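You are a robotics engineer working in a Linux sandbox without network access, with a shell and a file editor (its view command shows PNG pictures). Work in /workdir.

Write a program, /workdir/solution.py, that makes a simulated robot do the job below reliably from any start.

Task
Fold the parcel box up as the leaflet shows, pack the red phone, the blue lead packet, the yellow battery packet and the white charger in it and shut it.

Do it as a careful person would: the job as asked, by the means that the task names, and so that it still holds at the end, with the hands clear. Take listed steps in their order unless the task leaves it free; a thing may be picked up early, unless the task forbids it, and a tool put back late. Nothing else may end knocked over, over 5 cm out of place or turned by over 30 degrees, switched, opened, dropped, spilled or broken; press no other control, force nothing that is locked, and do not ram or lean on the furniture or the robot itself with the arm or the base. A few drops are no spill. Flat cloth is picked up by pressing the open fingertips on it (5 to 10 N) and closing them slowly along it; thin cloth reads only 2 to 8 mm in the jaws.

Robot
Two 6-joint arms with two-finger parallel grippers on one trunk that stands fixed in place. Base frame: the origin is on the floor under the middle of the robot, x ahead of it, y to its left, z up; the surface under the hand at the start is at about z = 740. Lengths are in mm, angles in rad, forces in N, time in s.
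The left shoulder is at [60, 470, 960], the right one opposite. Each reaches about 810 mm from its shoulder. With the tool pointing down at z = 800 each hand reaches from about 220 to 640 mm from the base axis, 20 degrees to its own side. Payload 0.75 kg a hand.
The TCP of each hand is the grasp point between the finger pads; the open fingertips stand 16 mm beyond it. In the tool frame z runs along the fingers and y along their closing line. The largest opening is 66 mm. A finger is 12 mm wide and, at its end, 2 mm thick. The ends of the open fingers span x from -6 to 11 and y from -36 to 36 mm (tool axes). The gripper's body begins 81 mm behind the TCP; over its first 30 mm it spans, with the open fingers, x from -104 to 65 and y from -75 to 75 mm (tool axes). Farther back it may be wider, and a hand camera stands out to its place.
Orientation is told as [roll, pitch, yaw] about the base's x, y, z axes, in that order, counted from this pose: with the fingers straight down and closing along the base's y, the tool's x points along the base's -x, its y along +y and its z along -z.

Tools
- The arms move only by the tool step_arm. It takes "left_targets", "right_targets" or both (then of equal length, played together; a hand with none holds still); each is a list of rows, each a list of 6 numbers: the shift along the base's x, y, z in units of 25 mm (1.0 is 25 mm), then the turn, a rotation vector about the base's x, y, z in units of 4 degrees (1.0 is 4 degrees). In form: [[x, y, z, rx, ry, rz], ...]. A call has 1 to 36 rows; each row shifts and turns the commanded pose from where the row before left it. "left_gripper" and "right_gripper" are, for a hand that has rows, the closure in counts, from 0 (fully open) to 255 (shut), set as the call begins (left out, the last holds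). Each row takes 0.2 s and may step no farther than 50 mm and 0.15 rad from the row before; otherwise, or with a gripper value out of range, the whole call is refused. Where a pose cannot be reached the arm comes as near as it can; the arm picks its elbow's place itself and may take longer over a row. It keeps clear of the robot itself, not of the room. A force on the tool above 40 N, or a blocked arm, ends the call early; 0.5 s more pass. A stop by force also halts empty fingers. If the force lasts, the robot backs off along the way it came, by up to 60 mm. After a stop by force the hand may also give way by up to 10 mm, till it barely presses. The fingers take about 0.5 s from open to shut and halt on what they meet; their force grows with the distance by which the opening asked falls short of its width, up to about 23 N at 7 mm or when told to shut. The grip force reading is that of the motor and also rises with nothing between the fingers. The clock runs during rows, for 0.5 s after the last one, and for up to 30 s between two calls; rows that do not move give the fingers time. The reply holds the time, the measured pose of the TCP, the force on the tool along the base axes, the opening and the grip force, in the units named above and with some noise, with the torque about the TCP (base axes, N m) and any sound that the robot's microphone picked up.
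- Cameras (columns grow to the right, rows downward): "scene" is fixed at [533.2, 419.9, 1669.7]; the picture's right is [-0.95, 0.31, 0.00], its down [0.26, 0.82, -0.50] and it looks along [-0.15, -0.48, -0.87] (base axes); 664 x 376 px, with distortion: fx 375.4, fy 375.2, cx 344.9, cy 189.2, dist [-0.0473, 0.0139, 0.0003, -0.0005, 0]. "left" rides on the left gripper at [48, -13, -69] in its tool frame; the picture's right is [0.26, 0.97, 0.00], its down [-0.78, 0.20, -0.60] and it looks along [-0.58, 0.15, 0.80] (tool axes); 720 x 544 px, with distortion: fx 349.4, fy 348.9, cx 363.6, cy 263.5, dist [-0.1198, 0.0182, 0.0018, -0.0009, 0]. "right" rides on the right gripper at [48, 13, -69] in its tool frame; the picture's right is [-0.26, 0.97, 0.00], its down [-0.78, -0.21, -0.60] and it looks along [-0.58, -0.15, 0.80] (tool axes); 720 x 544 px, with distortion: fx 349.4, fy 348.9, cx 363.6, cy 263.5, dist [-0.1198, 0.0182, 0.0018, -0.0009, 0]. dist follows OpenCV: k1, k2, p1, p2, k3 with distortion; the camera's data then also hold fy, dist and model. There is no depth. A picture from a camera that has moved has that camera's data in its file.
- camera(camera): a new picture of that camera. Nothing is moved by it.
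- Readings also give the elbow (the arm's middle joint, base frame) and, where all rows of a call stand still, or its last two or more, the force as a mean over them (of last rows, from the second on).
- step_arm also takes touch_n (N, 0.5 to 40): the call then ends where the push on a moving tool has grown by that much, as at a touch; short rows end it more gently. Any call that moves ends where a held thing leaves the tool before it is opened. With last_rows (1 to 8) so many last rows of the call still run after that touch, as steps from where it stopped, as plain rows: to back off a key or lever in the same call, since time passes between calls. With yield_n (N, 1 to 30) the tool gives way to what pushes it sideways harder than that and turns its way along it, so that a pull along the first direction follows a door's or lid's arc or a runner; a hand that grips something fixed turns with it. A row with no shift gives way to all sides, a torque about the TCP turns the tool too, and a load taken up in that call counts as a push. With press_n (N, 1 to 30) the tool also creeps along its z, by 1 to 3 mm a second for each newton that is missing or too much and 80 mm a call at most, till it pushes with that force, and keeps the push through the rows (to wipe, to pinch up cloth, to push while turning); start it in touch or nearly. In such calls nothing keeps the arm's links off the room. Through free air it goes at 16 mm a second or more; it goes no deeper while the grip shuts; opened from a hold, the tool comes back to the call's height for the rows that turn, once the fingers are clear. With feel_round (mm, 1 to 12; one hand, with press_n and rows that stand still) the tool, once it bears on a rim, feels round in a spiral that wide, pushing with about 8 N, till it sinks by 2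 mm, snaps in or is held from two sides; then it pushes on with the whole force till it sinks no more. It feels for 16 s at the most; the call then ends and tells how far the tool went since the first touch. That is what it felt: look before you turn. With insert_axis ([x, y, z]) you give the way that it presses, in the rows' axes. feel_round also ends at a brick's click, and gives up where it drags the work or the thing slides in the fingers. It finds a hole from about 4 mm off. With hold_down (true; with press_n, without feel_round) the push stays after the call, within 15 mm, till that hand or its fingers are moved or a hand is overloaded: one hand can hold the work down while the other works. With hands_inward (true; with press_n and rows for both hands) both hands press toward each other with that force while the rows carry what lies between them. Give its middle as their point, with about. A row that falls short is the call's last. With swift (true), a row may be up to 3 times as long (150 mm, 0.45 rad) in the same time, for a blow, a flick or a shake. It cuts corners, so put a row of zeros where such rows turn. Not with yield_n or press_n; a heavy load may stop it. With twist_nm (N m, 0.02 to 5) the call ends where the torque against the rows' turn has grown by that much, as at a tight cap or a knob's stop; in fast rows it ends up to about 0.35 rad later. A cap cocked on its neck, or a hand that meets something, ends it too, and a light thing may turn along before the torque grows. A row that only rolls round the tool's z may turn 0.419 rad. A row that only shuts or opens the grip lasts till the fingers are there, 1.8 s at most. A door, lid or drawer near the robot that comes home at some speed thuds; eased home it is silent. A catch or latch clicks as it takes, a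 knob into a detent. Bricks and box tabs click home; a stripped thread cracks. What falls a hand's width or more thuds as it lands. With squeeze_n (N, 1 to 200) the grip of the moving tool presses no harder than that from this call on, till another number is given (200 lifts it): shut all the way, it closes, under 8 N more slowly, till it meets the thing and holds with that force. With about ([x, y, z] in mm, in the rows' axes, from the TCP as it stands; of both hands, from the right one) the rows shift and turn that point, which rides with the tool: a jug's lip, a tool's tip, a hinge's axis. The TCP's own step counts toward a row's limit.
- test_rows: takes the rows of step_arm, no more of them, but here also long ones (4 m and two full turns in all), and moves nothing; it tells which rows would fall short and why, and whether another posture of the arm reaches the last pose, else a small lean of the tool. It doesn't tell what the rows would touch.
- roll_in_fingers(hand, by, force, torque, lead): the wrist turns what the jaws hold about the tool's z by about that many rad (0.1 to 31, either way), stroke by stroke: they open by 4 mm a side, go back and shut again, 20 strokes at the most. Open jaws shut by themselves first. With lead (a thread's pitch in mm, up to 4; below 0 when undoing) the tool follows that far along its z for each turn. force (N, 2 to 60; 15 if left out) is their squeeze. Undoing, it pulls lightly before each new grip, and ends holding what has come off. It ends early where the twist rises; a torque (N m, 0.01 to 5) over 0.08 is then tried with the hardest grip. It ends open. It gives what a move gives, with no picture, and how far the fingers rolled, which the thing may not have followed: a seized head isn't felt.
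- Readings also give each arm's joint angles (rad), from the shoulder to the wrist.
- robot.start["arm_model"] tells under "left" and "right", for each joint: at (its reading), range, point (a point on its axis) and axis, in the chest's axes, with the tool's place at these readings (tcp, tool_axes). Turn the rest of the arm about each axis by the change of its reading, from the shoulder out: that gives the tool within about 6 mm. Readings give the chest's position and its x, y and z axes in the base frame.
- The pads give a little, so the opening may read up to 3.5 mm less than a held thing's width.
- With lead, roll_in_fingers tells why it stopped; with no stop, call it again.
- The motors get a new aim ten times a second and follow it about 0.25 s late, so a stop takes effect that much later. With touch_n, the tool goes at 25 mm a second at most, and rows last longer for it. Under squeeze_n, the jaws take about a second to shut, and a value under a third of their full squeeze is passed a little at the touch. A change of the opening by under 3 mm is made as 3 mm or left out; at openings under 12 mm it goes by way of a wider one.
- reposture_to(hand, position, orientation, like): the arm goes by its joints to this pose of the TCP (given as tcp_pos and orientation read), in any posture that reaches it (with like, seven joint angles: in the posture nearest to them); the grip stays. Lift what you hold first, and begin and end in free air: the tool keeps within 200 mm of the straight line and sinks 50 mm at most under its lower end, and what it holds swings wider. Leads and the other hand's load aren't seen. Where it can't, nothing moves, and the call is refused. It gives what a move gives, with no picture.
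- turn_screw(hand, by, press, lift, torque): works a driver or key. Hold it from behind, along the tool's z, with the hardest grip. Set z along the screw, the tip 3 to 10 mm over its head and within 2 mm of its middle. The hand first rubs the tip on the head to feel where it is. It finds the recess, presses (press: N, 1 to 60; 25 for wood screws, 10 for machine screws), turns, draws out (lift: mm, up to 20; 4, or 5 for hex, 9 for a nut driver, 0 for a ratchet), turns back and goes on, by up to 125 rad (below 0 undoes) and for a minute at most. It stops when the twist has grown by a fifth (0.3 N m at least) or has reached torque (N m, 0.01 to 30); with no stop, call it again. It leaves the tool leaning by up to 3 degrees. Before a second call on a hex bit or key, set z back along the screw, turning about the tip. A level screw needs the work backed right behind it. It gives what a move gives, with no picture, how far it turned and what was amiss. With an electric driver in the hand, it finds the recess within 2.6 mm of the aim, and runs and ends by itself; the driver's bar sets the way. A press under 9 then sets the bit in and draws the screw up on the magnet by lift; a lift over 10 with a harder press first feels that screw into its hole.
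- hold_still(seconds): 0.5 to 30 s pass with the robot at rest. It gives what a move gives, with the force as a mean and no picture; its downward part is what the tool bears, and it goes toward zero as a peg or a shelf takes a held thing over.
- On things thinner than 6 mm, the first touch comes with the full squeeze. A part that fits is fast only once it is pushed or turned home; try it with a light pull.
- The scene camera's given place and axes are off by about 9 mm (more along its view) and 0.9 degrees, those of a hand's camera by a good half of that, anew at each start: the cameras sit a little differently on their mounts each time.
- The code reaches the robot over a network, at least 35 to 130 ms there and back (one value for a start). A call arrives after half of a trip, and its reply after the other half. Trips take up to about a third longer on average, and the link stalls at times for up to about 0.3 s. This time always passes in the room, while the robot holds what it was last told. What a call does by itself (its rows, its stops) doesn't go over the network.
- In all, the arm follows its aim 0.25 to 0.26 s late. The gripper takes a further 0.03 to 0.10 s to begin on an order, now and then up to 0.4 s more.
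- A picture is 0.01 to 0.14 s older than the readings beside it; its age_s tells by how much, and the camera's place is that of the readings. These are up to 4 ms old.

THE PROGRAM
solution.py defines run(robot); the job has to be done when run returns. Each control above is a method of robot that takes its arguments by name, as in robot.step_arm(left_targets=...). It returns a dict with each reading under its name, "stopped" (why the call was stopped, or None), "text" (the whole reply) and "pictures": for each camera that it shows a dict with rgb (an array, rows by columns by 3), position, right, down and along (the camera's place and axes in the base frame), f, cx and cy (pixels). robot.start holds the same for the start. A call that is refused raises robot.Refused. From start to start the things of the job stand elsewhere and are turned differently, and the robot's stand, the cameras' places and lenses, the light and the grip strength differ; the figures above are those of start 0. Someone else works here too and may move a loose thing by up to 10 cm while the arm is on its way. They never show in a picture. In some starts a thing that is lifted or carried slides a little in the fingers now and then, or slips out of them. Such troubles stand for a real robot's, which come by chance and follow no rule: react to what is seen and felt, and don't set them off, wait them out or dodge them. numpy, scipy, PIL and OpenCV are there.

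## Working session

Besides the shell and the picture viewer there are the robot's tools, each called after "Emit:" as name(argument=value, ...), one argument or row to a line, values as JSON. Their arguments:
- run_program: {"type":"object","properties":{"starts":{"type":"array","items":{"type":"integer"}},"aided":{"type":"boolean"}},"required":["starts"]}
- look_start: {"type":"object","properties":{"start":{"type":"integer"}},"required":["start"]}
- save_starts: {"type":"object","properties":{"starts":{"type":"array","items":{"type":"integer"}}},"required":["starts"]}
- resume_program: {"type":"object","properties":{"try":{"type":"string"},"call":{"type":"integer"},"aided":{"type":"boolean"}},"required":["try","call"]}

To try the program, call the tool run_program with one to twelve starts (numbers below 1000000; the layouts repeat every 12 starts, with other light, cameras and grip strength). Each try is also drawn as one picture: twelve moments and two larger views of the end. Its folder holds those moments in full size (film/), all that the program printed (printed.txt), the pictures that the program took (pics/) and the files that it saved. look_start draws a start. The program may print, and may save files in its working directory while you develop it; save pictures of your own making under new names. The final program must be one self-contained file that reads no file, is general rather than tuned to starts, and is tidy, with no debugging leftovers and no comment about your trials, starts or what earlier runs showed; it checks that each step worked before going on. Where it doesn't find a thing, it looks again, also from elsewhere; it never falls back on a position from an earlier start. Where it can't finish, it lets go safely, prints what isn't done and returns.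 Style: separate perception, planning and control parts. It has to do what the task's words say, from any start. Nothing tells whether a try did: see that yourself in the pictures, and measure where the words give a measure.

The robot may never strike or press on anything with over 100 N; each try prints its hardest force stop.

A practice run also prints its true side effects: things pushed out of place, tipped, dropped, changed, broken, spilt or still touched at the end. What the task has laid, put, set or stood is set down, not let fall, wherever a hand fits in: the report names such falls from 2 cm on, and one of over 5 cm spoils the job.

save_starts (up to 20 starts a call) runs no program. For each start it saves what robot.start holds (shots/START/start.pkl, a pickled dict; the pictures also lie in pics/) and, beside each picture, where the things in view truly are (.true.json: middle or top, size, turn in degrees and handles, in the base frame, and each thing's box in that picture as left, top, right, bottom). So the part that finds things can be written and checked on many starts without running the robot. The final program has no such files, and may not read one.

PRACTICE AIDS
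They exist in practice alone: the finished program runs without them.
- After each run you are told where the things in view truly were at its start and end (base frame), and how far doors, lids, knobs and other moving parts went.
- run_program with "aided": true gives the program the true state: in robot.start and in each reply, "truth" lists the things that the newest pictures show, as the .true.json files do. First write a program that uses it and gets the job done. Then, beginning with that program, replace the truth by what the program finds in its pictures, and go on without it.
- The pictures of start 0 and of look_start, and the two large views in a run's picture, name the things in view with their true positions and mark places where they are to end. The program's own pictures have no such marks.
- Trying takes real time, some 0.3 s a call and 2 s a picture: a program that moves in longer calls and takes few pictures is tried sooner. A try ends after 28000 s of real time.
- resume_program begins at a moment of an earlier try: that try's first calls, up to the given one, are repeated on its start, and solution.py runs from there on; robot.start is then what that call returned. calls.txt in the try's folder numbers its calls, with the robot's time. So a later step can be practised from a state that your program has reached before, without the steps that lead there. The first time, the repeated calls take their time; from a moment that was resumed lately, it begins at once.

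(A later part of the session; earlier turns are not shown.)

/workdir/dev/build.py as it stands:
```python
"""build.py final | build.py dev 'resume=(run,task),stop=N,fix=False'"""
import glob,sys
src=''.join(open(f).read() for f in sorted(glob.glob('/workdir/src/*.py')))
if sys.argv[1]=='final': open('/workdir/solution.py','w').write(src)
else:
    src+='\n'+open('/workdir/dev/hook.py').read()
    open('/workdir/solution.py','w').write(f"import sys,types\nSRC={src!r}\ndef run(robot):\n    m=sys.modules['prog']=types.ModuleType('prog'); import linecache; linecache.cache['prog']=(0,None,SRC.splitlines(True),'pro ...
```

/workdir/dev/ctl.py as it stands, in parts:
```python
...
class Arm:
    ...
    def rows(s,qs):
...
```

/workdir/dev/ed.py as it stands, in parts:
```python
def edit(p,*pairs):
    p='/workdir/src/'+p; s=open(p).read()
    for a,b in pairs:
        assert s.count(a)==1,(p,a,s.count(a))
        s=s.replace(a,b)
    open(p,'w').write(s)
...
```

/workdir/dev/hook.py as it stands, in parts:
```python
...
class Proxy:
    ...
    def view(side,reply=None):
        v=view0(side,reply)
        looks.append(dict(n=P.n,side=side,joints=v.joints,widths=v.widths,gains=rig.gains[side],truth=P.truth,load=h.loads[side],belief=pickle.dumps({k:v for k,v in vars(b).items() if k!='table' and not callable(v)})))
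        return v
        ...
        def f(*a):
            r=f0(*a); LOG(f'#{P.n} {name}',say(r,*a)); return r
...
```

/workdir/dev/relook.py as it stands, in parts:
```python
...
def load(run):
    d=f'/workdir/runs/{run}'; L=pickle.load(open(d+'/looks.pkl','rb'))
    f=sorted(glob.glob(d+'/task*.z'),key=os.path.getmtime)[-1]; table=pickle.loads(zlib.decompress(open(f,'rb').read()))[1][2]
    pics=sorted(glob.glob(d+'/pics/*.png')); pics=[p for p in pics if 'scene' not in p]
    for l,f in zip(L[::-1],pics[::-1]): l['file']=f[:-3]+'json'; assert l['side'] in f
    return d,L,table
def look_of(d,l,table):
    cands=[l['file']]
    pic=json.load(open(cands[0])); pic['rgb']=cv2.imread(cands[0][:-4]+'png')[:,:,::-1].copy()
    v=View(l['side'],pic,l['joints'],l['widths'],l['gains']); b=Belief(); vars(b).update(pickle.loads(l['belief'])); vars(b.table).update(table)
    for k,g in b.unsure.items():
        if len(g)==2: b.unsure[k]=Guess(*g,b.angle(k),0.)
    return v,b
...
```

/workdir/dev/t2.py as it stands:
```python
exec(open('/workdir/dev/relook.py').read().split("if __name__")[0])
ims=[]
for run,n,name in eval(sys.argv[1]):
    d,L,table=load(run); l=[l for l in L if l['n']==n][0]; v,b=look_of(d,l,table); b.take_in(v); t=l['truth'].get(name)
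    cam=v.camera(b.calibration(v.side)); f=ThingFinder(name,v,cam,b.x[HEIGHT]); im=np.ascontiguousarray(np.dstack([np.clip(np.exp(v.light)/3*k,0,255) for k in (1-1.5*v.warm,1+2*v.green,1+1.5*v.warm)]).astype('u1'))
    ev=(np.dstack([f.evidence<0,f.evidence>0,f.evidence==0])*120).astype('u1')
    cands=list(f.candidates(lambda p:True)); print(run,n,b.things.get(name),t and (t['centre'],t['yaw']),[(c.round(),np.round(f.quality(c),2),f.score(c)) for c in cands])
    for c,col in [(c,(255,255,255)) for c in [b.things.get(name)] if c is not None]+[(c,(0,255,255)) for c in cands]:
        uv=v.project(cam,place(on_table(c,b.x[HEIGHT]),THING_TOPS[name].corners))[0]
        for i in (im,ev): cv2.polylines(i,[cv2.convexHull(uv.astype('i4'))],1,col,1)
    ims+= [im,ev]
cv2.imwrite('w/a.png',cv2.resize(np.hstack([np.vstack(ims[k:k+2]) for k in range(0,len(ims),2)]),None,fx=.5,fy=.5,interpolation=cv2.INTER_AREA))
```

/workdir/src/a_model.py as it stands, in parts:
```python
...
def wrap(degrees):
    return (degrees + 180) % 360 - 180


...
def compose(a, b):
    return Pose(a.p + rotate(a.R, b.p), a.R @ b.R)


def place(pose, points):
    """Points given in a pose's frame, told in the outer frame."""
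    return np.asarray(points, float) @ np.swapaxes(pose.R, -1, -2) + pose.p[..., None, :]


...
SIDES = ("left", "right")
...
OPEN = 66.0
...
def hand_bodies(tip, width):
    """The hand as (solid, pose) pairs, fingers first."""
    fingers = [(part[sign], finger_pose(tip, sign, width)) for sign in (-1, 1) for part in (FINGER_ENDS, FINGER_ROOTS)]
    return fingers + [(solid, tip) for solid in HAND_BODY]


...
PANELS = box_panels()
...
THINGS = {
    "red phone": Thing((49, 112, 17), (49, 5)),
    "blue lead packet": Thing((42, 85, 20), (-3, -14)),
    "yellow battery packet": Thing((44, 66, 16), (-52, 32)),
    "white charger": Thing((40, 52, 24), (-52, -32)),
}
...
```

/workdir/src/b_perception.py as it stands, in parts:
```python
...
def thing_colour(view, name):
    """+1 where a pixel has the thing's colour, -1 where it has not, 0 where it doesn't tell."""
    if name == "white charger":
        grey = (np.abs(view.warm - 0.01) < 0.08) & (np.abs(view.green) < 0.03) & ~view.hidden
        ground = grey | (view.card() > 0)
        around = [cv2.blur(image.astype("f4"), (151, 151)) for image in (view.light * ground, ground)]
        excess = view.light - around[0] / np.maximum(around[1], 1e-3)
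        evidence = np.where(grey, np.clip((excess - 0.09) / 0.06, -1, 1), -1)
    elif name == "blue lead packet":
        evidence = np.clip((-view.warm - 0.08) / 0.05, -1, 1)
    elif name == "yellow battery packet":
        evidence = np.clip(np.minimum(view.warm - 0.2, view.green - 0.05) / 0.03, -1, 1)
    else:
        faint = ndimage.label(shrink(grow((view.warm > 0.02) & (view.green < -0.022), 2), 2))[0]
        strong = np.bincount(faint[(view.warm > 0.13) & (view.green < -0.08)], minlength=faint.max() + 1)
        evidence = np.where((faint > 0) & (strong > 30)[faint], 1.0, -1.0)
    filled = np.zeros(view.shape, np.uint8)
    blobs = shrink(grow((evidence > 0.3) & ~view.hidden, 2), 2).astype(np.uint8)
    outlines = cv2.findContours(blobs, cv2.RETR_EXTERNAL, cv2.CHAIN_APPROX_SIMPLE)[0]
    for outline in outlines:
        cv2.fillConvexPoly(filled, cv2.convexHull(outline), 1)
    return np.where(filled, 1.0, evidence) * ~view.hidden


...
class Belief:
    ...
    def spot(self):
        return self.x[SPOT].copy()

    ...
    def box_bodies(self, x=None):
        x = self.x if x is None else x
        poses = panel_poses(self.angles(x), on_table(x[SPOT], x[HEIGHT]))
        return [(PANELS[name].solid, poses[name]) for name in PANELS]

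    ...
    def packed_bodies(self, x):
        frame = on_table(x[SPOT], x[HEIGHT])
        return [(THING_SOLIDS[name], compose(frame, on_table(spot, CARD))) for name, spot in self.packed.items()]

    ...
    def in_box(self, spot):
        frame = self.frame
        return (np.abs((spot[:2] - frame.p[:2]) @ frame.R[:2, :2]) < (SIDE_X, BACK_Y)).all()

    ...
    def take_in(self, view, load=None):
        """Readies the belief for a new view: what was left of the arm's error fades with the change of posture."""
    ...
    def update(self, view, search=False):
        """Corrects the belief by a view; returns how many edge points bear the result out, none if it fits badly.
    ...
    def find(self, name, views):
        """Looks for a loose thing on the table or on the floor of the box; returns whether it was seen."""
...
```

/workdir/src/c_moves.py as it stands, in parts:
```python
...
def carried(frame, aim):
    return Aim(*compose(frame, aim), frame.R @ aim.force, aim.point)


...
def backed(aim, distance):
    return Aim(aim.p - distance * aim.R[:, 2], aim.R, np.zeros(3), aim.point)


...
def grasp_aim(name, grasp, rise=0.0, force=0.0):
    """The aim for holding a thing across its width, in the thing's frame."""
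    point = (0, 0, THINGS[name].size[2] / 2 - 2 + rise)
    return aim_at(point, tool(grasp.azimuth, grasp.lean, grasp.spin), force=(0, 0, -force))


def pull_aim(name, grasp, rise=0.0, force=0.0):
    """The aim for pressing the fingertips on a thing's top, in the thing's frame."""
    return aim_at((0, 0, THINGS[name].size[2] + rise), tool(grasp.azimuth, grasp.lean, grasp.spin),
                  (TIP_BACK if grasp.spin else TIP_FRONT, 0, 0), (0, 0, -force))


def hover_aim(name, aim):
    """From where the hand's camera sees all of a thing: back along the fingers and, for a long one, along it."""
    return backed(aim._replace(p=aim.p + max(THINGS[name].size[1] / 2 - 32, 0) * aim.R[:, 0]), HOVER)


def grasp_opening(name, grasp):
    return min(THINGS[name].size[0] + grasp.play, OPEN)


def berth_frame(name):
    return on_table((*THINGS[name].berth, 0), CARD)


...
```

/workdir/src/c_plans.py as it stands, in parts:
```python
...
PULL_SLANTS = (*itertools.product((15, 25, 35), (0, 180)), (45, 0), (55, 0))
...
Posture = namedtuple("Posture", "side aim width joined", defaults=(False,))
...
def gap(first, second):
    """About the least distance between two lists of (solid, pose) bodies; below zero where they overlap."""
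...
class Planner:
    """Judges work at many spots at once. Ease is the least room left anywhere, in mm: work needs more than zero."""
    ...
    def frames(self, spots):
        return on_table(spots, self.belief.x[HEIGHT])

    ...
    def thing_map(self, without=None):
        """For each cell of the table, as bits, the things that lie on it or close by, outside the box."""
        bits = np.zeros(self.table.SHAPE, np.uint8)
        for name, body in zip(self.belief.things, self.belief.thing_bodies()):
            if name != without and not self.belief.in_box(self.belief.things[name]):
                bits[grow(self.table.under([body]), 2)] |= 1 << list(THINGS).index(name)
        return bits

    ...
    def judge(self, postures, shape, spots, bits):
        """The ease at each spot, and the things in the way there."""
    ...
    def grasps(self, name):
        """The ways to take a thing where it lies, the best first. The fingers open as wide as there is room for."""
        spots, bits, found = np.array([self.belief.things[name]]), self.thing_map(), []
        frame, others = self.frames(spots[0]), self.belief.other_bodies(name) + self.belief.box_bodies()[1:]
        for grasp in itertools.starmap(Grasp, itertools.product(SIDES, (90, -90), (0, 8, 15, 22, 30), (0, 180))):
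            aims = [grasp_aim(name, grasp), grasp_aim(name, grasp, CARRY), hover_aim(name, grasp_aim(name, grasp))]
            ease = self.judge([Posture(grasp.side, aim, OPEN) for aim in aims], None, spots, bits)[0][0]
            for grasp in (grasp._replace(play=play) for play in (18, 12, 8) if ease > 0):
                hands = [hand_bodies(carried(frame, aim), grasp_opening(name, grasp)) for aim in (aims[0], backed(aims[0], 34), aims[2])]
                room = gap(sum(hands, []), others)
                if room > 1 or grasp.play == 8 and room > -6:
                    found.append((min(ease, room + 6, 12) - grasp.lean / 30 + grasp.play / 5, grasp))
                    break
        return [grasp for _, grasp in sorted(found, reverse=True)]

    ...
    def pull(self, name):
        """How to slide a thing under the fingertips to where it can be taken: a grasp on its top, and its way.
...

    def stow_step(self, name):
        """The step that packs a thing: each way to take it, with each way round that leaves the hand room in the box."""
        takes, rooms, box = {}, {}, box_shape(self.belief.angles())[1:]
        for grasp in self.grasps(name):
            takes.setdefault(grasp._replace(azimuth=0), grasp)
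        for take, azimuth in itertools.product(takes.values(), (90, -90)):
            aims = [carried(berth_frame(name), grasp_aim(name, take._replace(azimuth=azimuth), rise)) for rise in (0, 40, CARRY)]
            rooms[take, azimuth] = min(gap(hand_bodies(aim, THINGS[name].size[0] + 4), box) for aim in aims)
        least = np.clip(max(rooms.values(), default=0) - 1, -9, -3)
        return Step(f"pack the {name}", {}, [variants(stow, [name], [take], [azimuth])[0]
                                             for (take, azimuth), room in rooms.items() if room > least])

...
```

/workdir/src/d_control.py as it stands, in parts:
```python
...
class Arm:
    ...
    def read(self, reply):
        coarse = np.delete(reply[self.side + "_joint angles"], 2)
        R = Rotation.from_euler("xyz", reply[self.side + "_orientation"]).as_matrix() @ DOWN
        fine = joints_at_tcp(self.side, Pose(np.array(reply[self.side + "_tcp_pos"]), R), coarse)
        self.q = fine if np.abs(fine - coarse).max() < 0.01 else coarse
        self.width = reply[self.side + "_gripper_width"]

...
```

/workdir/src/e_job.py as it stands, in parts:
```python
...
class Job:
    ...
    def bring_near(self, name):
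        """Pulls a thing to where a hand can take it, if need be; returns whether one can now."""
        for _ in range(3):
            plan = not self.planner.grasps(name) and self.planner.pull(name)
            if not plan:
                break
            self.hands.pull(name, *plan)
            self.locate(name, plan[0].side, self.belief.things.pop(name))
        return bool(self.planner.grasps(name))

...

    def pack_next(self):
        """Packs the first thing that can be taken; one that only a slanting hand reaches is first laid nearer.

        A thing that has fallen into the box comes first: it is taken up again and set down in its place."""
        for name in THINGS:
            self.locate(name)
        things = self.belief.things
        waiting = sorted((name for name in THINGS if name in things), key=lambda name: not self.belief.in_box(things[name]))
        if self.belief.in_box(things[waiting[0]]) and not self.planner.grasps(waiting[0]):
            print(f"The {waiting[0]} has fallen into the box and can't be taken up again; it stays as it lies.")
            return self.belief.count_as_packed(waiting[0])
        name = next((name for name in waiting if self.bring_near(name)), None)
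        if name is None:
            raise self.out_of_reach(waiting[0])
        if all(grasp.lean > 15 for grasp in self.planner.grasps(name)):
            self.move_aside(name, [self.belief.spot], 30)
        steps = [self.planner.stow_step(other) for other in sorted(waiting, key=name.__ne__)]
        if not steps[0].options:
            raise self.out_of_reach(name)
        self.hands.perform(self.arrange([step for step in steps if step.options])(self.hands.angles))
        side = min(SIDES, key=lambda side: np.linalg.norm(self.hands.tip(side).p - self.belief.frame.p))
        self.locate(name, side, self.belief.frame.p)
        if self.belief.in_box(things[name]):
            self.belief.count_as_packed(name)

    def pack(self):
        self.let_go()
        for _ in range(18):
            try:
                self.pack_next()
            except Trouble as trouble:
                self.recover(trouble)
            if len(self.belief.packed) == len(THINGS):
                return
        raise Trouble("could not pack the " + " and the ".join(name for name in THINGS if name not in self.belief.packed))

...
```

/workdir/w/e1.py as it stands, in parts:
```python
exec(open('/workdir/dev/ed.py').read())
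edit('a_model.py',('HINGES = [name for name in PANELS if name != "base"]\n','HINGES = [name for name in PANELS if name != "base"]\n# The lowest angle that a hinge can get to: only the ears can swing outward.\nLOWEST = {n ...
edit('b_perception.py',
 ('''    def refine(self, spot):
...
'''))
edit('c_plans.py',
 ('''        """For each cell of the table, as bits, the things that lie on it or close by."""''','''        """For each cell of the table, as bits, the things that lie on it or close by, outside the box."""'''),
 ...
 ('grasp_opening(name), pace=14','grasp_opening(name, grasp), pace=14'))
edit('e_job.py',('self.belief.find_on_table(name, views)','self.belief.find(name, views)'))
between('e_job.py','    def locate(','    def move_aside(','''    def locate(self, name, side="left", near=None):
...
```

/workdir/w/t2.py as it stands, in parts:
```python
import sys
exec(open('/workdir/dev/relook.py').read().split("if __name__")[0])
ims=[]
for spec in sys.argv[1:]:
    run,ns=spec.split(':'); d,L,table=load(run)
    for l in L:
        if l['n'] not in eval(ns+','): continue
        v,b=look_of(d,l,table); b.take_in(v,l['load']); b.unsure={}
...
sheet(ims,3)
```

View /workdir/w/a.png

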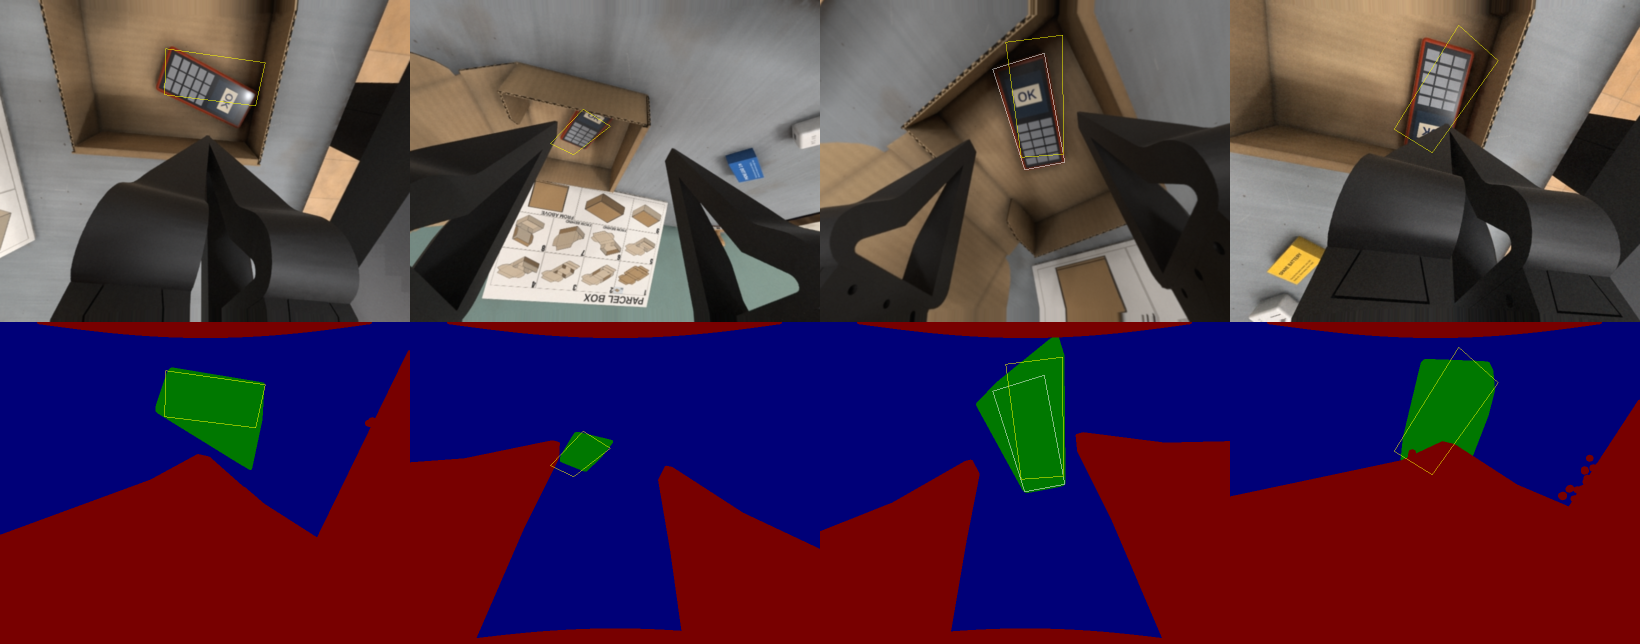

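```bash
cd /workdir && cat > dev/t3.py <<'EOF'
exec(open('/workdir/dev/relook.py').read().split("if __name__")[0])
ims=[]
for run,n in [('075_start43',269),('075_start43',276),('075_start37',269),('074_start24',16)]:
    d,L,table=load(run); l=[l for l in L if l['n']==n][0]; v,b=look_of(d,l,table); b.take_in(v)
    a=np.zeros(v.shape+(3,),'u1')
    a[(v.warm>0.02)&(v.green<-0.022)]=(255,0,0); a[(v.warm>0.02)&(v.green<-0.018-0.1*v.warm)]=(0,255,0); a[(v.warm>0.02)&(v.green<-0.018-0.2*v.warm)]=(0,255,255); a[(v.warm>0.13)&(v.green<-0.08)]=(0,0,255)
    ims.append(a[20:400,200:620])
cv2.imwrite('w/a.png',np.hstack(ims))
EOF
python dev/t3.py
```

```text
(no output)
```

View /workdir/w/a.png

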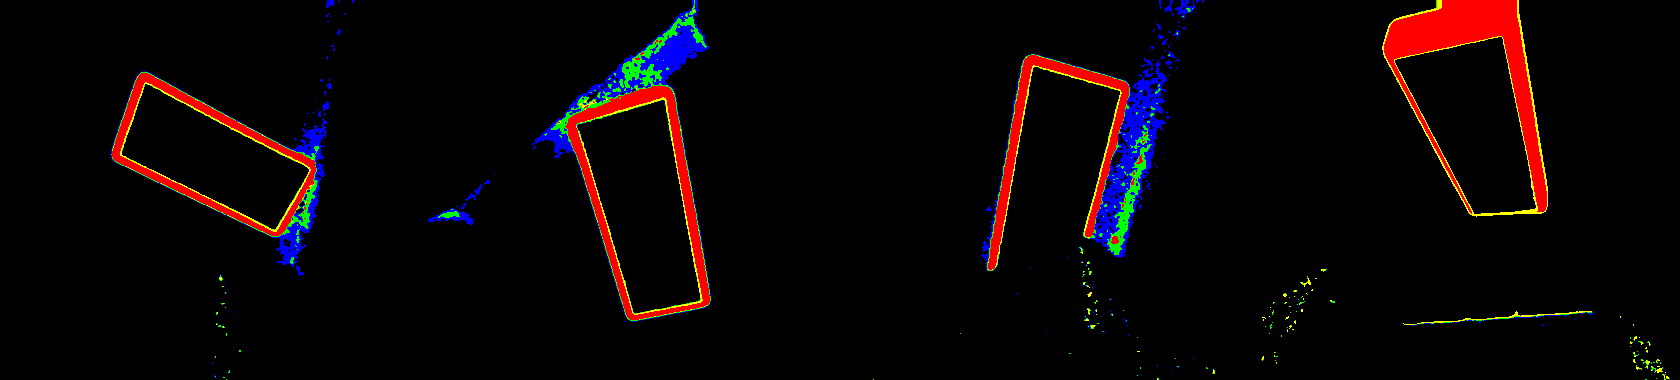

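```bash
cd /workdir && python - <<'EOF'
exec(open('/workdir/dev/ed.py').read())
edit('b_perception.py',('(view.warm > 0.02) & (view.green < -0.022)','(view.warm > 0.02) & (view.green < -0.016 - 0.2 * view.warm)'))
EOF
python dev/build.py final
cat > dev/t4.py <<'EOF'
exec(open('/workdir/dev/relook.py').read().split("if __name__")[0])
for run,n,name in [('075_start36',386,'yellow battery packet'),('075_start37',273,'red phone'),('075_start39',305,'blue lead packet'),('075_start44',371,'white charger'),('075_start43',273,'red phone')]:
    d,L,table=load(run); l=[l for l in L if l['n']==n][0]; v,b=look_of(d,l,table); b.take_in(v); b.update(v); b.find(name,[v]); p=Planner(b); f=b.frame
    s=b.things[name]; print(run,name,((s[:2]-f.p[:2])@f.R[:2,:2]).round(),round(s[2]-b.spot[2]),{k[:3]:v.round() for k,v in b.packed.items()})
    spots,bits=s[None],p.thing_map(); frame=p.frames(s); rows=[]
    for grasp in itertools.starmap(Grasp, itertools.product(SIDES, (90, -90), (0, 8, 15, 22, 30), (0, 180),[8])):
        aims = [grasp_aim(name, grasp), grasp_aim(name, grasp, CARRY), hover_aim(name, grasp_aim(name, grasp))]
        ease = p.judge([Posture(grasp.side, aim, OPEN) for aim in aims], None, spots, bits)[0][0]
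        if ease>0:
            hands = sum([hand_bodies(carried(frame, aim), grasp_opening(name, grasp)) for aim in (aims[0], backed(aims[0], 34), aims[2])],[])
            g={k:gap(hands,[x]) for k,x in zip(list(b.packed)+list(PANELS),b.packed_bodies(b.x)+b.box_bodies()) if k!='base'}; k=min(g,key=g.get); rows.append((round(g[k],1),k,tuple(grasp[:4])))
    print('  ',sorted(rows)[::-1][:3])
EOF
python dev/t4.py; grep -n "FINGER_SECTIONS =" -B3 -A12 src/a_model.py
```

```text
075_start36 yellow battery packet [-62.  33.] 0 {'red': array([  47.,    5., -182.]), 'blu': array([  -3.,  -14., -180.])}
   [(np.float64(-7.2), 'left side', ('left', 90, 30, 180)), (np.float64(-7.2), 'left side', ('left', 90, 30, 0)), (np.float64(-7.3), 'left side', ('right', 90, 0, 180))]
075_start37 red phone [ 60. -16.] -180 {}
   [(np.float64(-9.1), 'right side', ('right', 90, 15, 180)), (np.float64(-9.1), 'right side', ('right', 90, 15, 0)), (np.float64(-9.1), 'right side', ('right', 90, 8, 180))]
075_start39 blue lead packet [ 3. 12.] -1 {'red': array([  48.,    3., -181.])}
   [(np.float64(-6.1), 'red phone', ('right', -90, 8, 180)), (np.float64(-6.1), 'red phone', ('left', 90, 8, 180)), (np.float64(-6.7), 'red phone', ('right', 90, 0, 180))]
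075_start44 white charger [-65. -27.] -1 {'red': array([48.,  3.,  0.]), 'blu': array([ -1., -13.,   0.]), 'yel': array([-48.,  31.,   0.])}
   [(np.float64(-7.4), 'left side', ('left', 90, 8, 0)), (np.float64(-8.0), 'left side', ('left', 90, 8, 180)), (np.float64(-8.3), 'left side', ('left', 90, 22, 0))]
075_start43 red phone [ 38. -10.] -111 {}
   [(np.float64(12.1), 'wall top', ('right', 90, 15, 0)), (np.float64(11.6), 'inner wall', ('right', 90, 15, 180)), (np.float64(10.5), 'wall top', ('right', 90, 8, 180))]
200-OPEN = 66.0
201-TIP_BACK, TIP_FRONT, TIP_MIDDLE = -1.7, 8.0, 3.1
202-# Cross sections of a finger: depth behind the tip, x from, x to, y from, y to (y from its pad outward).
203:FINGER_SECTIONS = ((0, TIP_BACK, TIP_FRONT, 0, 3), (40, -16.5, 16.1, 4.2, 20.4), (88, -30, 36, 5, 38))
204-HAND_BODY = [block((-30, -75, -122), (30, 75, -88)), block((-105, -21, -148), (-30, 21, -100)),
205-             block((30, -28, -107), (62, 28, -85)), block((-30, -30, -216), (30, 30, -122))]
206-DECK = block((-200, -610, 770), (195, 610, 833), 200)
207-
208-
209-def finger(sign, sections, spacing=8.0):
210-    return Solid([(x, sign * y, -depth) for depth, *span in sections for x in span[:2] for y in span[2:]], spacing)
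211-
212-
213-FINGER_ENDS = {sign: finger(sign, FINGER_SECTIONS[:2], 3.0) for sign in (-1, 1)}
214-FINGER_ROOTS = {sign: finger(sign, FINGER_SECTIONS[1:]) for sign in (-1, 1)}
215-
```

```bash
cd /workdir && python dev/build.py dev 'most=12,calls=1000,resume=("075_start43",11),stop=12'
```

```text
(no output)
```

Emit:
resume_program(
  try="075_start43",
  call=259,
  aided=true,
)

```text
start 43: the program ran to its end; ended at 836 s after 83 calls; force stops 0; side effects: none; picture: runs/076_start43/film.png
truly, at the start (base frame, mm): parcel box middle [374.0, -13.0, 741.0], turned -173.0 degrees; red phone middle [289.0, 369.0, 748.0], turned -99.0 degrees; parcel box inside top [375.0, -14.0, 743.0], turned -173.0 degrees; blue lead packet middle [414.0, 263.0, 750.0], turned 144.0 degrees; yellow battery packet middle [570.0, 366.0, 748.0], turned 21.0 degrees; white charger middle [302.0, 276.0, 752.0], turned 53.0 degrees; parcel box right front ear middle [233.0, 79.0, 741.0], turned to -0.0 degrees (shut 90.0, open 0.0); parcel box right side middle [246.0, -28.0, 741.0], turned to 0.0 degrees (shut 90.0, open 0.0); parcel box front wall middle [361.0, 96.0, 741.0], turned to -0.0 degrees (shut 90.0, open 0.0); parcel box wall top middle [358.0, 127.0, 741.0], turned to -0.0 degrees (shut 90.0, open 0.0); parcel box inner wall middle [354.0, 157.0, 741.0], turned to -0.0 degrees (shut 90.0, open 0.0); parcel box right back ear middle [259.0, -135.0, 741.0], turned to 0.0 degrees (shut 90.0, open 0.0); parcel box back wall middle [387.0, -121.0, 741.0], turned to -0.0 degrees (shut 90.0, open 0.0); parcel box left front ear middle [490.0, 110.0, 741.0], turned to -0.0 degrees (shut 90.0, open 0.0); parcel box left side middle [503.0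, 3.0, 741.0], turned to 0.0 degrees (shut 90.0, open 0.0); parcel box left back ear middle [515.0, -104.0, 741.0], turned to 0.0 degrees (shut 90.0, open 0.0)
truly, at the end (base frame, mm): parcel box middle [392.0, -29.0, 741.0], turned -178.0 degrees; red phone middle [340.0, -34.0, 751.0], turned 177.0 degrees; parcel box inside top [392.0, -31.0, 743.0], turned -178.0 degrees; blue lead packet middle [388.0, -11.0, 753.0], turned 176.0 degrees; yellow battery packet middle [443.0, -59.0, 751.0], turned 1.0 degrees; white charger middle [440.0, 3.0, 755.0], turned -179.0 degrees; parcel box lid flap middle [399.0, -261.0, 914.0], turned to 17.0 degrees (shut 90.0, open 0.0); parcel box right lid wing middle [279.0, -209.0, 836.0], turned to 0.1 degrees (shut 90.0, open 0.0); parcel box lid middle [397.0, -204.0, 834.0], turned to 13.9 degrees (shut 90.0, open 0.0); parcel box left lid wing middle [515.0, -203.0, 836.0], turned to 0.1 degrees (shut 90.0, open 0.0)
truly, parts that move: parcel box right front ear turns from 90 (shut) to 0 (open) degrees: -0 at the start, -42.1 to 152.1 on the way, 89.6 at the end; parcel box right side turns from 90 (shut) to 0 (open) degrees: 0 at the start, 0 to 150.3 on the way, 88.9 at the end; parcel box front wall turns from 90 (shut) to 0 (open) degrees: -0 at the start, -0.2 to 91.1 on the way, 89.5 at the end; parcel box wall top turns from 90 (shut) to 0 (open) degrees: -0 at the start, -0 to 85.9 on the way, 84.9 at the end; parcel box inner wall turns from 90 (shut) to 0 (open) degrees: -0 at the start, -4.3 to 154.6 on the way, 94.4 at the end; parcel box right back ear turns from 90 (shut) to 0 (open) degrees: 0 at the start, -42 to 157.6 on the way, 91 at the end; parcel box back wall turns from 90 (shut) to 0 (open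) degrees: -0 at the start, -1.2 to 90.5 on the way, 36.7 at the end; parcel box left front ear turns from 90 (shut) to 0 (open) degrees: -0 at the start, -68.2 to 152.7 on the way, 89.6 at the end
Trying again: stopped in row 24 (left hand): the held thing left the tool.
DONE
```

```bash
cd /workdir && cut -c1-170 runs/076_start43/log.txt | sed 's/array//g' | head -36; grep -h "left the tool" runs/076_start43/texts.txt runs/075_start4[234]/texts.txt | cut -c1-330
```

```text
== 11 pack the things #259 t0
#260   l [  3. -36.  79.] e[ 1.  2. -0.] F[-8.  7. -3.] ff[0. 0. 0.] w66 g0
#262 find ('red phone', True, ([287., 378.,  82.]), None, ([289.0, 369.0, 748.0], -99.0, 0))
#263   l [ 131. -417.   37.] e[ 3. -1. -2.] F[ 2. -0.  3.] ff[0. 0. 0.] w66 g0
#264   l [ 137. -418.    5.] e[ 0.  0. -0.] F[-2.  0.  3.] ff[0. 0. 0.] w66 g0
#265   l [ 137. -418.    5.] e[ 0.  0. -1.] F[-2. -1.  9.] ff[0. 0. 0.] w48 g25
#266   l [ 136. -418.   80.] e[-0. -0. -1.] F[-0.  2. -8.] ff[0. 0. 0.] w48 g24
#267 ! stopped in row 24 (left hand): the held thing left the tool; the commanded pose is now the []
#267 TROUBLE stopped in row 24 (left hand): the held thing left the tool
#268 look l ok d[2. 7. 1.] fw=90 wt=85 iw=94 lid=16 flap=17 rs=90 rbe=91 rfe=90(86) ls=91 lfe=90
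#269 look l ok d[2. 6. 1.] fw=90 wt=85 iw=94 lid=16 flap=17 rs=90 rbe=91 rfe=90(86) ls=91 lfe=90
#269 find ('red phone', True, ([407., -27.,   2.]), None, ([405.0, -36.0, 751.0], 0.0, 0))
#272 find ('red phone', True, ([409., -26.,   2.]), None, ([405.0, -36.0, 751.0], 0.0, 0))
#273   r [ 15. -15.  42.] e[-3. -1.  1.] F[-10. -12.  -1.] ff[0. 0. 0.] w66 g0
#274   r [ 18. -12.   5.] e[-1.  1. -2.] F[-2. -2.  3.] ff[0. 0. 0.] w66 g0
#275   r [ 18. -11.   3.] e[-0.  2. -3.] F[1. 3. 5.] ff[0. 0. 0.] w48 g25
#276   r [ 18. -12.  78.] e[-0.  1. -4.] F[ 0. -0. -5.] ff[0. 0. 0.] w48 g24
#278 look r ok d[ 3. 11.  1.] fw=90 wt=85 iw=94 bw=42 lid=16 rs=90 rbe=91 rfe=90(86) lbe=89 lfe=90
#279   r [49.  3. 36.] e[-0.  1. -1.] F[-3. -2.  2.] ff[0. 0. 0.] w48 g25
#280   r [51.  5.  4.] e[ 2.  3. -5.] F[-3. -3.  2.] ff[ 0.  0. -3.] w48 g26
#281   r [50.  3.  7.] e[ 1.  2. -2.] F[ 1.  3. -5.] ff[0. 0. 0.] w53 g0
#282   r [ 49.   1. 119.] e[ 0. -1.  0.] F[ 1.  2. -5.] ff[0. 0. 0.] w53 g0
#283 look r ok d[ 3. 10.  1.] fw=90 wt=85 iw=94 bw=41 lid=16 rs=89 rbe=91 rfe=90(86) lbe=89 lfe=90
#283 find ('red phone', True, ([377., -45., 182.]), None, ([373.0, -55.0, 751.0], 180.0, 0))
#285 find ('blue lead packet', True, ([411., 273., 144.]), None, ([414.0, 263.0, 750.0], 144.0, 0))
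#286   l [  -0. -323.   37.] e[ 1. -0. -1.] F[-1. -1.  3.] ff[0. 0. 0.] w60 g0
#287   l [   8. -313.    7.] e[ 2. -0. -0.] F[-2. -0.  1.] ff[0. 0. 0.] w60 g0
#288   l [   8. -313.    6.] e[ 2. -0. -1.] F[ 2. -2.  5.] ff[0. 0. 0.] w40 g24
#289   l [   7. -313.   82.] e[ 1. -1. -0.] F[-0. -1. -5.] ff[0. 0. 0.] w41 g24
#292 look l ok d[2. 9. 2.] fw=90 wt=85 iw=94 bw=41 rs=89 rbe=91 rfe=90(86) ls=91 lbe=89 lfe=90
#293   l [ -2. -18.  38.] e[ 1. -1.  0.] F[-2.  1.  2.] ff[0. 0. 0.] w40 g25
#294   l [ -3. -17.  12.] e[0. 0. 3.] F[ 4. -6. 10.] ff[ 0.  0. -3.] w40 g25
#295   l [ -2. -16.  11.] e[1. 1. 1.] F[ 0. -1. -3.] ff[0. 0. 0.] w46 g0
#296   l [ -3. -16. 119.] e[ 0.  0. -0.] F[-0.  1. -4.] ff[0. 0. 0.] w46 g0
#297 look l ok d[2. 8. 1.] fw=90 wt=85(82) iw=94 bw=41 rs=89 rbe=91 rfe=90(86) ls=91 lbe=89 lfe=90
#297 find ('blue lead packet', True, ([424., -24.,   2.]), None, ([423.0, -33.0, 753.0], -180.0, 0))
#267 step_arm {'left_targets': ([77.0, -412.0, 3.0, -5.0, 5.0, 97.0], 28)} | time: 669.6 | left_tcp_pos: [395.3, -6.7, 901.2] | left_orientation: [0.005, 0.29, 1.443] | left_ft_force: [-0.2, 1.1, -0.5] | left_wrist_torque: [-0.05, 0.02, 0.02] | left_gripper_width: 0.0 | left_grasp_force: 18.2 | left_joint angles: [0.885, 0.744, 
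#215 step_arm {'left_targets': ([1.0, -1.0, -3.0, 4.0, -0.0, -0.0], 3), 'left_gripper': 158, 'squeeze_n': 200} | time: 538.3 | left_tcp_pos: [437.1, 68.3, 799.8] | left_orientation: [-0.278, 0.051, -0.011] | left_ft_force: [1.2, -0.1, 2.3] | left_wrist_torque: [0.11, 0.06, -0.03] | left_gripper_width: 25.1 | left_grasp_force: 3.
#275 step_arm {'right_targets': ([5.0, 6.0, 106.0, 3.0, -2.0, -0.0], 8)} | time: 686.1 | left_tcp_pos: [306.3, 393.7, 1141.5] | left_orientation: [0.0, -0.389, -0.297] | left_ft_force: [-0.6, -0.4, -0.4] | left_wrist_torque: [-0.01, -0.08, 0.01] | left_gripper_width: 0.0 | left_grasp_force: 17.7 | left_joint angles: [0.304, -0.5
#267 step_arm {'left_targets': ([77.0, -412.0, 3.0, -5.0, 5.0, 97.0], 28)} | time: 674.1 | left_tcp_pos: [394.7, -10.2, 900.2] | left_orientation: [0.012, 0.291, 1.459] | left_ft_force: [0.2, 0.8, -1.2] | left_wrist_torque: [-0.08, -0.02, -0.02] | left_gripper_width: 0.0 | left_grasp_force: 17.1 | left_joint angles: [0.888, 0.75
#303 step_arm {'left_targets': ([2.0, 0.0, 100.0, -1.0, -2.0, 0.0], 8)} | time: 735.2 | left_tcp_pos: [571.2, 253.9, 836.5] | left_orientation: [-0.028, 0.146, 3.103] | left_ft_force: [-0.3, 0.9, -0.3] | left_wrist_torque: [-0.07, -0.08, -0.02] | left_gripper_width: 0.0 | left_grasp_force: 15.0 | left_joint angles: [0.429, 0.754
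#494 step_arm {'left_targets': ([2.0, 4.0, 6.0, 23.0, -3.0, 1.0], 6)} | time: 1173.3 | left_tcp_pos: [417.1, 120.4, 832.4] | left_orientation: [-0.194, -0.014, -0.117] | left_ft_force: [3.3, -4.5, 1.3] | left_wrist_torque: [0.2, 0.18, -0.08] | left_gripper_width: 35.7 | left_grasp_force: 0.0 | left_joint angles: [0.714, 0.583, 0
```

```bash
cd /workdir && python - <<'EOF'
exec(open('/workdir/dev/ed.py').read())
edit('c_plans.py',('''    def stow_step(self, name):''','''    def pull_home(self, name):
        """How to slide a thing that has fallen into the box to its berth, where there is room for the fingers."""
        here, bits, walls, best = self.belief.things[name], self.thing_map(), self.belief.box_bodies()[1:], (0,)
        berth = compose(self.belief.frame, berth_frame(name)).p
        way = here + np.r_[berth[:2] - here[:2], wrap(2 * (self.belief.spot[2] - here[2])) / 2] * np.linspace(0, 1, 11)[:, None]
        for side, azimuth, slant in itertools.product(SIDES, range(0, 360, 30), ((0, 0), *PULL_SLANTS[:4])):
            grasp = Grasp(side, azimuth, *slant)
            aims = pull_aim(name, grasp), hover_aim(name, pull_aim(name, grasp))
            ease = self.judge([Posture(side, aim, PULL_OPENING) for aim in aims], None, way, bits)[0].min()
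            for aim, spot in itertools.product(aims, way[::5]):
                if ease > best[0]:
                    ease = min(ease, gap(hand_bodies(carried(self.frames(spot), aim), PULL_OPENING), walls) + 2)
            if ease > best[0]:
                best = ease, grasp, way
        return best[1:]

    def stow_step(self, name):'''),
 ('if room > 1 or grasp.play == 8 and room > -6:','if room > 1 or grasp.play == 8 and room > -5:'))
edit('e_job.py',('''            plan = not self.planner.grasps(name) and self.planner.pull(name)
''','''            pull = self.planner.pull_home if self.belief.in_box(self.belief.things[name]) else self.planner.pull
            plan = not self.planner.grasps(name) and pull(name)
'''),
('''    def pack_next(self):''','''    def pack_next(self, patient):'''),
('''        A thing that has fallen into the box comes first: it is taken up again and set down in its place."""''',
 '''        A thing that has fallen into the box comes first: as long as patience lasts, it is taken up and set down anew."""'''),
('and not self.planner.grasps(waiting[0]):','and not (patient and self.bring_near(waiting[0])):'),
('''        for _ in range(18):
            try:
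                self.pack_next()''','''        for attempt in range(20):
            try:
                self.pack_next(attempt < 14)'''))
EOF
python dev/build.py final; cat > dev/t4.py <<'EOF'
exec(open('/workdir/dev/relook.py').read().split("if __name__")[0])
for run,n,name in [('075_start36',386,'yellow battery packet'),('075_start37',273,'red phone'),('075_start39',305,'blue lead packet'),('075_start44',371,'white charger'),('075_start43',273,'red phone')]:
    d,L,table=load(run); l=[l for l in L if l['n']==n][0]; v,b=look_of(d,l,table); b.take_in(v); b.update(v); b.find(name,[v]); p=Planner(b); f=b.frame
    t=time.time(); pl=p.pull_home(name); print(run,pl and (tuple(pl[0]),pl[1][0].round(),pl[1][-1].round()),round(time.time()-t,1),end=' '); b.things[name]=pl[1][-1]; print([tuple(g) for g in p.grasps(name)[:2]])
EOF
python dev/t4.py
cat > dev/refind.py <<'EOF'
"""replays all logged finds"""
exec(open('/workdir/dev/relook.py').read().split("if __name__")[0])
import re
for run in sys.argv[1:]:
    d,L,table=load(run)
    for line in open(d+'/log.txt'):
        m=re.match(r"#(\d+) find\w* \('([a-z ]+)', (\w+)",line)
        if not m or int(m[1])<15: continue
        ls=[l for l in L if l['n']==int(m[1])]
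        if not ls: continue
        l=ls[0]; v,b=look_of(d,l,table); b.take_in(v); name=m[2]; b.packed.pop(name,None); ok=b.find(name,[v]); t=l['truth'].get(name)
        if not t: continue
        T=l['truth'].get('parcel box'); e=(b.things[name]-np.r_[t['centre'][:2],t['yaw']]) if ok else np.zeros(3); e[2]=wrap(2*e[2])/2
        if ok!=(m[3]=='True') or abs(e[2])>4 or np.hypot(*e[:2])>14: print(run,m[1],name,m[3],ok,e.round(),flush=True)
EOF
(OMP_NUM_THREADS=1 timeout 500 python dev/refind.py 072_start1{2,3,4,5,6,7} 075_start{36,37,38,39,40,41} > w/v1.txt 2>&1 &  OMP_NUM_THREADS=1 timeout 500 python dev/refind.py 072_start{18,19,20,21,22,23} 075_start4{2,3,4,5,6,7} > w/v2.txt 2>&1; wait); cat w/v1.txt w/v2.txt | grep -v "075_start43 [3-4]"
```

```text
075_start36 (('left', 150, 25, 180, 18), array([460., -39., 174.]), array([450., -37., 174.])) 0.2 [('right', -90, 0, 0, 8), ('right', 90, 0, 180, 8)]
075_start37 (('right', 0, 0, 0, 18), array([373., -12.,   2.]), array([385., -33.,   3.])) 0.2 [('right', 90, 0, 0, 8), ('right', -90, 0, 180, 8)]
075_start39 (('right', 180, 15, 0, 18), array([430., -28., 180.]), array([436.,  -1., 181.])) 0.1 [('right', -90, 22, 180, 8), ('left', 90, 22, 180, 8)]
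075_start44 (('left', 210, 25, 180, 18), array([475.,  45., 180.]), array([462.,  50., 180.])) 0.1 [('left', 90, 8, 180, 8), ('left', 90, 15, 0, 8)]
075_start43 (('right', 0, 0, 0, 18), array([391., -29.,  70.]), array([380., -45.,   1.])) 0.1 [('right', 90, 0, 0, 8), ('right', -90, 0, 180, 8)]
075_start37 269 red phone False True [-5.  3.  1.]
075_start42 283 red phone False True [ 4. -2. -1.]
075_start42 292 red phone True False [0. 0. 0.]
075_start43 269 red phone False True [1. 9. 2.]
075_start43 276 red phone False True [ 2. 11.  1.]
075_start43 290 red phone False True [ 3. 10.  2.]
075_start47 271 red phone True False [0. 0. 0.]
```

```bash
cd /workdir && python dev/t2.py "[('075_start42',292,'red phone'),('075_start47',271,'red phone'),('075_start42',283,'red phone'),('075_start42',277,'red phone')]"; sed -n '/FORCED/,/^== 12/p' runs/075_start42/log.txt | grep -v "^#[0-9]*   [lr]" | sed 's/array//g' | cut -c1-150 | head -20
```

```text
075_start42 292 None ([368.0, -23.0, 751.0], -2.0) []
075_start47 271 None ([389.0, -4.0, 751.0], 176.0) [(array([386., -20.,  -3.]), array([0.8, 0.6]), np.float64(4865.3))]
075_start42 283 [372.6 -22.6  -1.5] ([368.0, -23.0, 751.0], -2.0) [(array([372., -25.,  -2.]), array([1., 1.]), np.float64(5501.2))]
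FORCED DROP red phone [-1. 11. 15.]
#266 TROUBLE forced drop
#267 look l ok d[ 6. -3. -0.] fw=90 wt=84 iw=95 bw=42 lid=16 flap=18 rs=91 rbe=90 rfe=90 lbe=88
#268 look l ok d[ 6. -3. -1.] fw=90 wt=84 iw=95 bw=42 lid=16 flap=18 rs=91 rbe=90 rfe=90 lbe=88
#268 find ('red phone', True, ([374., -25.,  -3.]), None, ([369.0, -22.0, 751.0], -2.0, 0))
#271 find ('red phone', True, ([373., -25.,  -3.]), None, ([369.0, -22.0, 751.0], -2.0, 0))
#275 ! stopped in row 7 (right hand): the held thing left the tool; the commanded pose is now the []
#275 TROUBLE stopped in row 7 (right hand): the held thing left the tool
#279 look l ok d[ 5. -4. -1.] fw=90 wt=84 iw=95 flap=18 rs=91 rbe=90 rfe=90 ls=91 lfe=90
#280 look r ok d[ 4. -3. -1.] fw=90 wt=84 iw=95 flap=18 rs=91 rbe=90 rfe=90 ls=91 lfe=90
#280 find ('red phone', True, ([373., -23.,  -2.]), None, ([368.0, -23.0, 751.0], -2.0, 0))
#283 find ('red phone', False, ([373., -23.,  -2.]), None, ([368.0, -23.0, 751.0], -2.0, 0))
#283 TROUBLE the red phone is no longer where it was
#286 look l ok d[ 4. -3. -1.] fw=90 wt=84 iw=95 flap=18 rs=91 rbe=90 rfe=90 ls=91 lfe=90
#288 find ('red phone', False, None, None, ([368.0, -23.0, 751.0], -2.0, 0))
#290 find ('red phone', False, None, None, ([368.0, -23.0, 751.0], -2.0, 0))
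#292 find ('red phone', True, ([369., -27., 176.]), None, ([368.0, -23.0, 751.0], -2.0, 0))
#294 find ('red phone', True, ([373., -25., 177.]), None, ([368.0, -23.0, 751.0], -2.0, 0))
#300 look r ok d[ 4. -2. -1.] fw=90 wt=84 iw=95 bw=42 lid=16 rs=91 rbe=90 rfe=90 lbe=88 lfe=90
#305 look r ok d[ 4. -3. -0.] fw=90 wt=84 iw=95 bw=41 lid=16 rs=90 rbe=90 rfe=90 lbe=88Traceback (most recent call last):
  File "/workdir/dev/t2.py", line 4, in <module>
    d,L,table=load(run); l=[l for l in L if l['n']==n][0]; v,b=look_of(d,l,table); b.take_in(v); t=l['truth'].get(name)
                           ~~~~~~~~~~~~~~~~~~~~~~~~~~~^^^
IndexError: list index out of range
```

View /workdir/w/a.png

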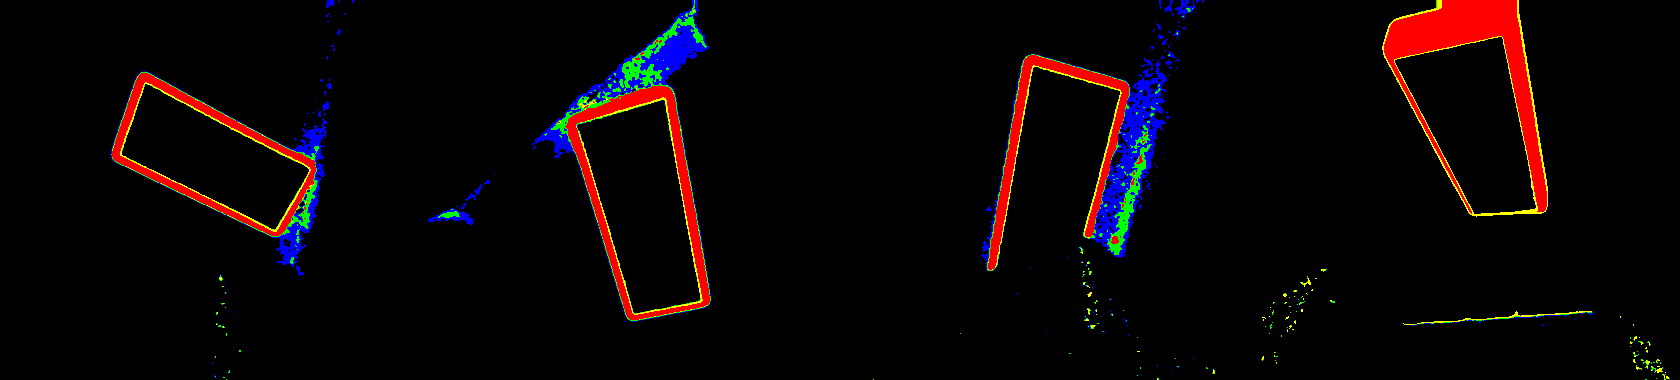

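```bash
cd /workdir && python dev/t2.py "[('075_start42',292,'red phone'),('075_start47',271,'red phone'),('075_start42',288,'red phone'),('075_start42',290,'red phone')]"
```

```text
075_start42 292 None ([368.0, -23.0, 751.0], -2.0) []
075_start47 271 None ([389.0, -4.0, 751.0], 176.0) [(array([386., -20.,  -3.]), array([0.8, 0.6]), np.float64(4865.3))]
075_start42 288 None ([368.0, -23.0, 751.0], -2.0) []
075_start42 290 None ([368.0, -23.0, 751.0], -2.0) []
```

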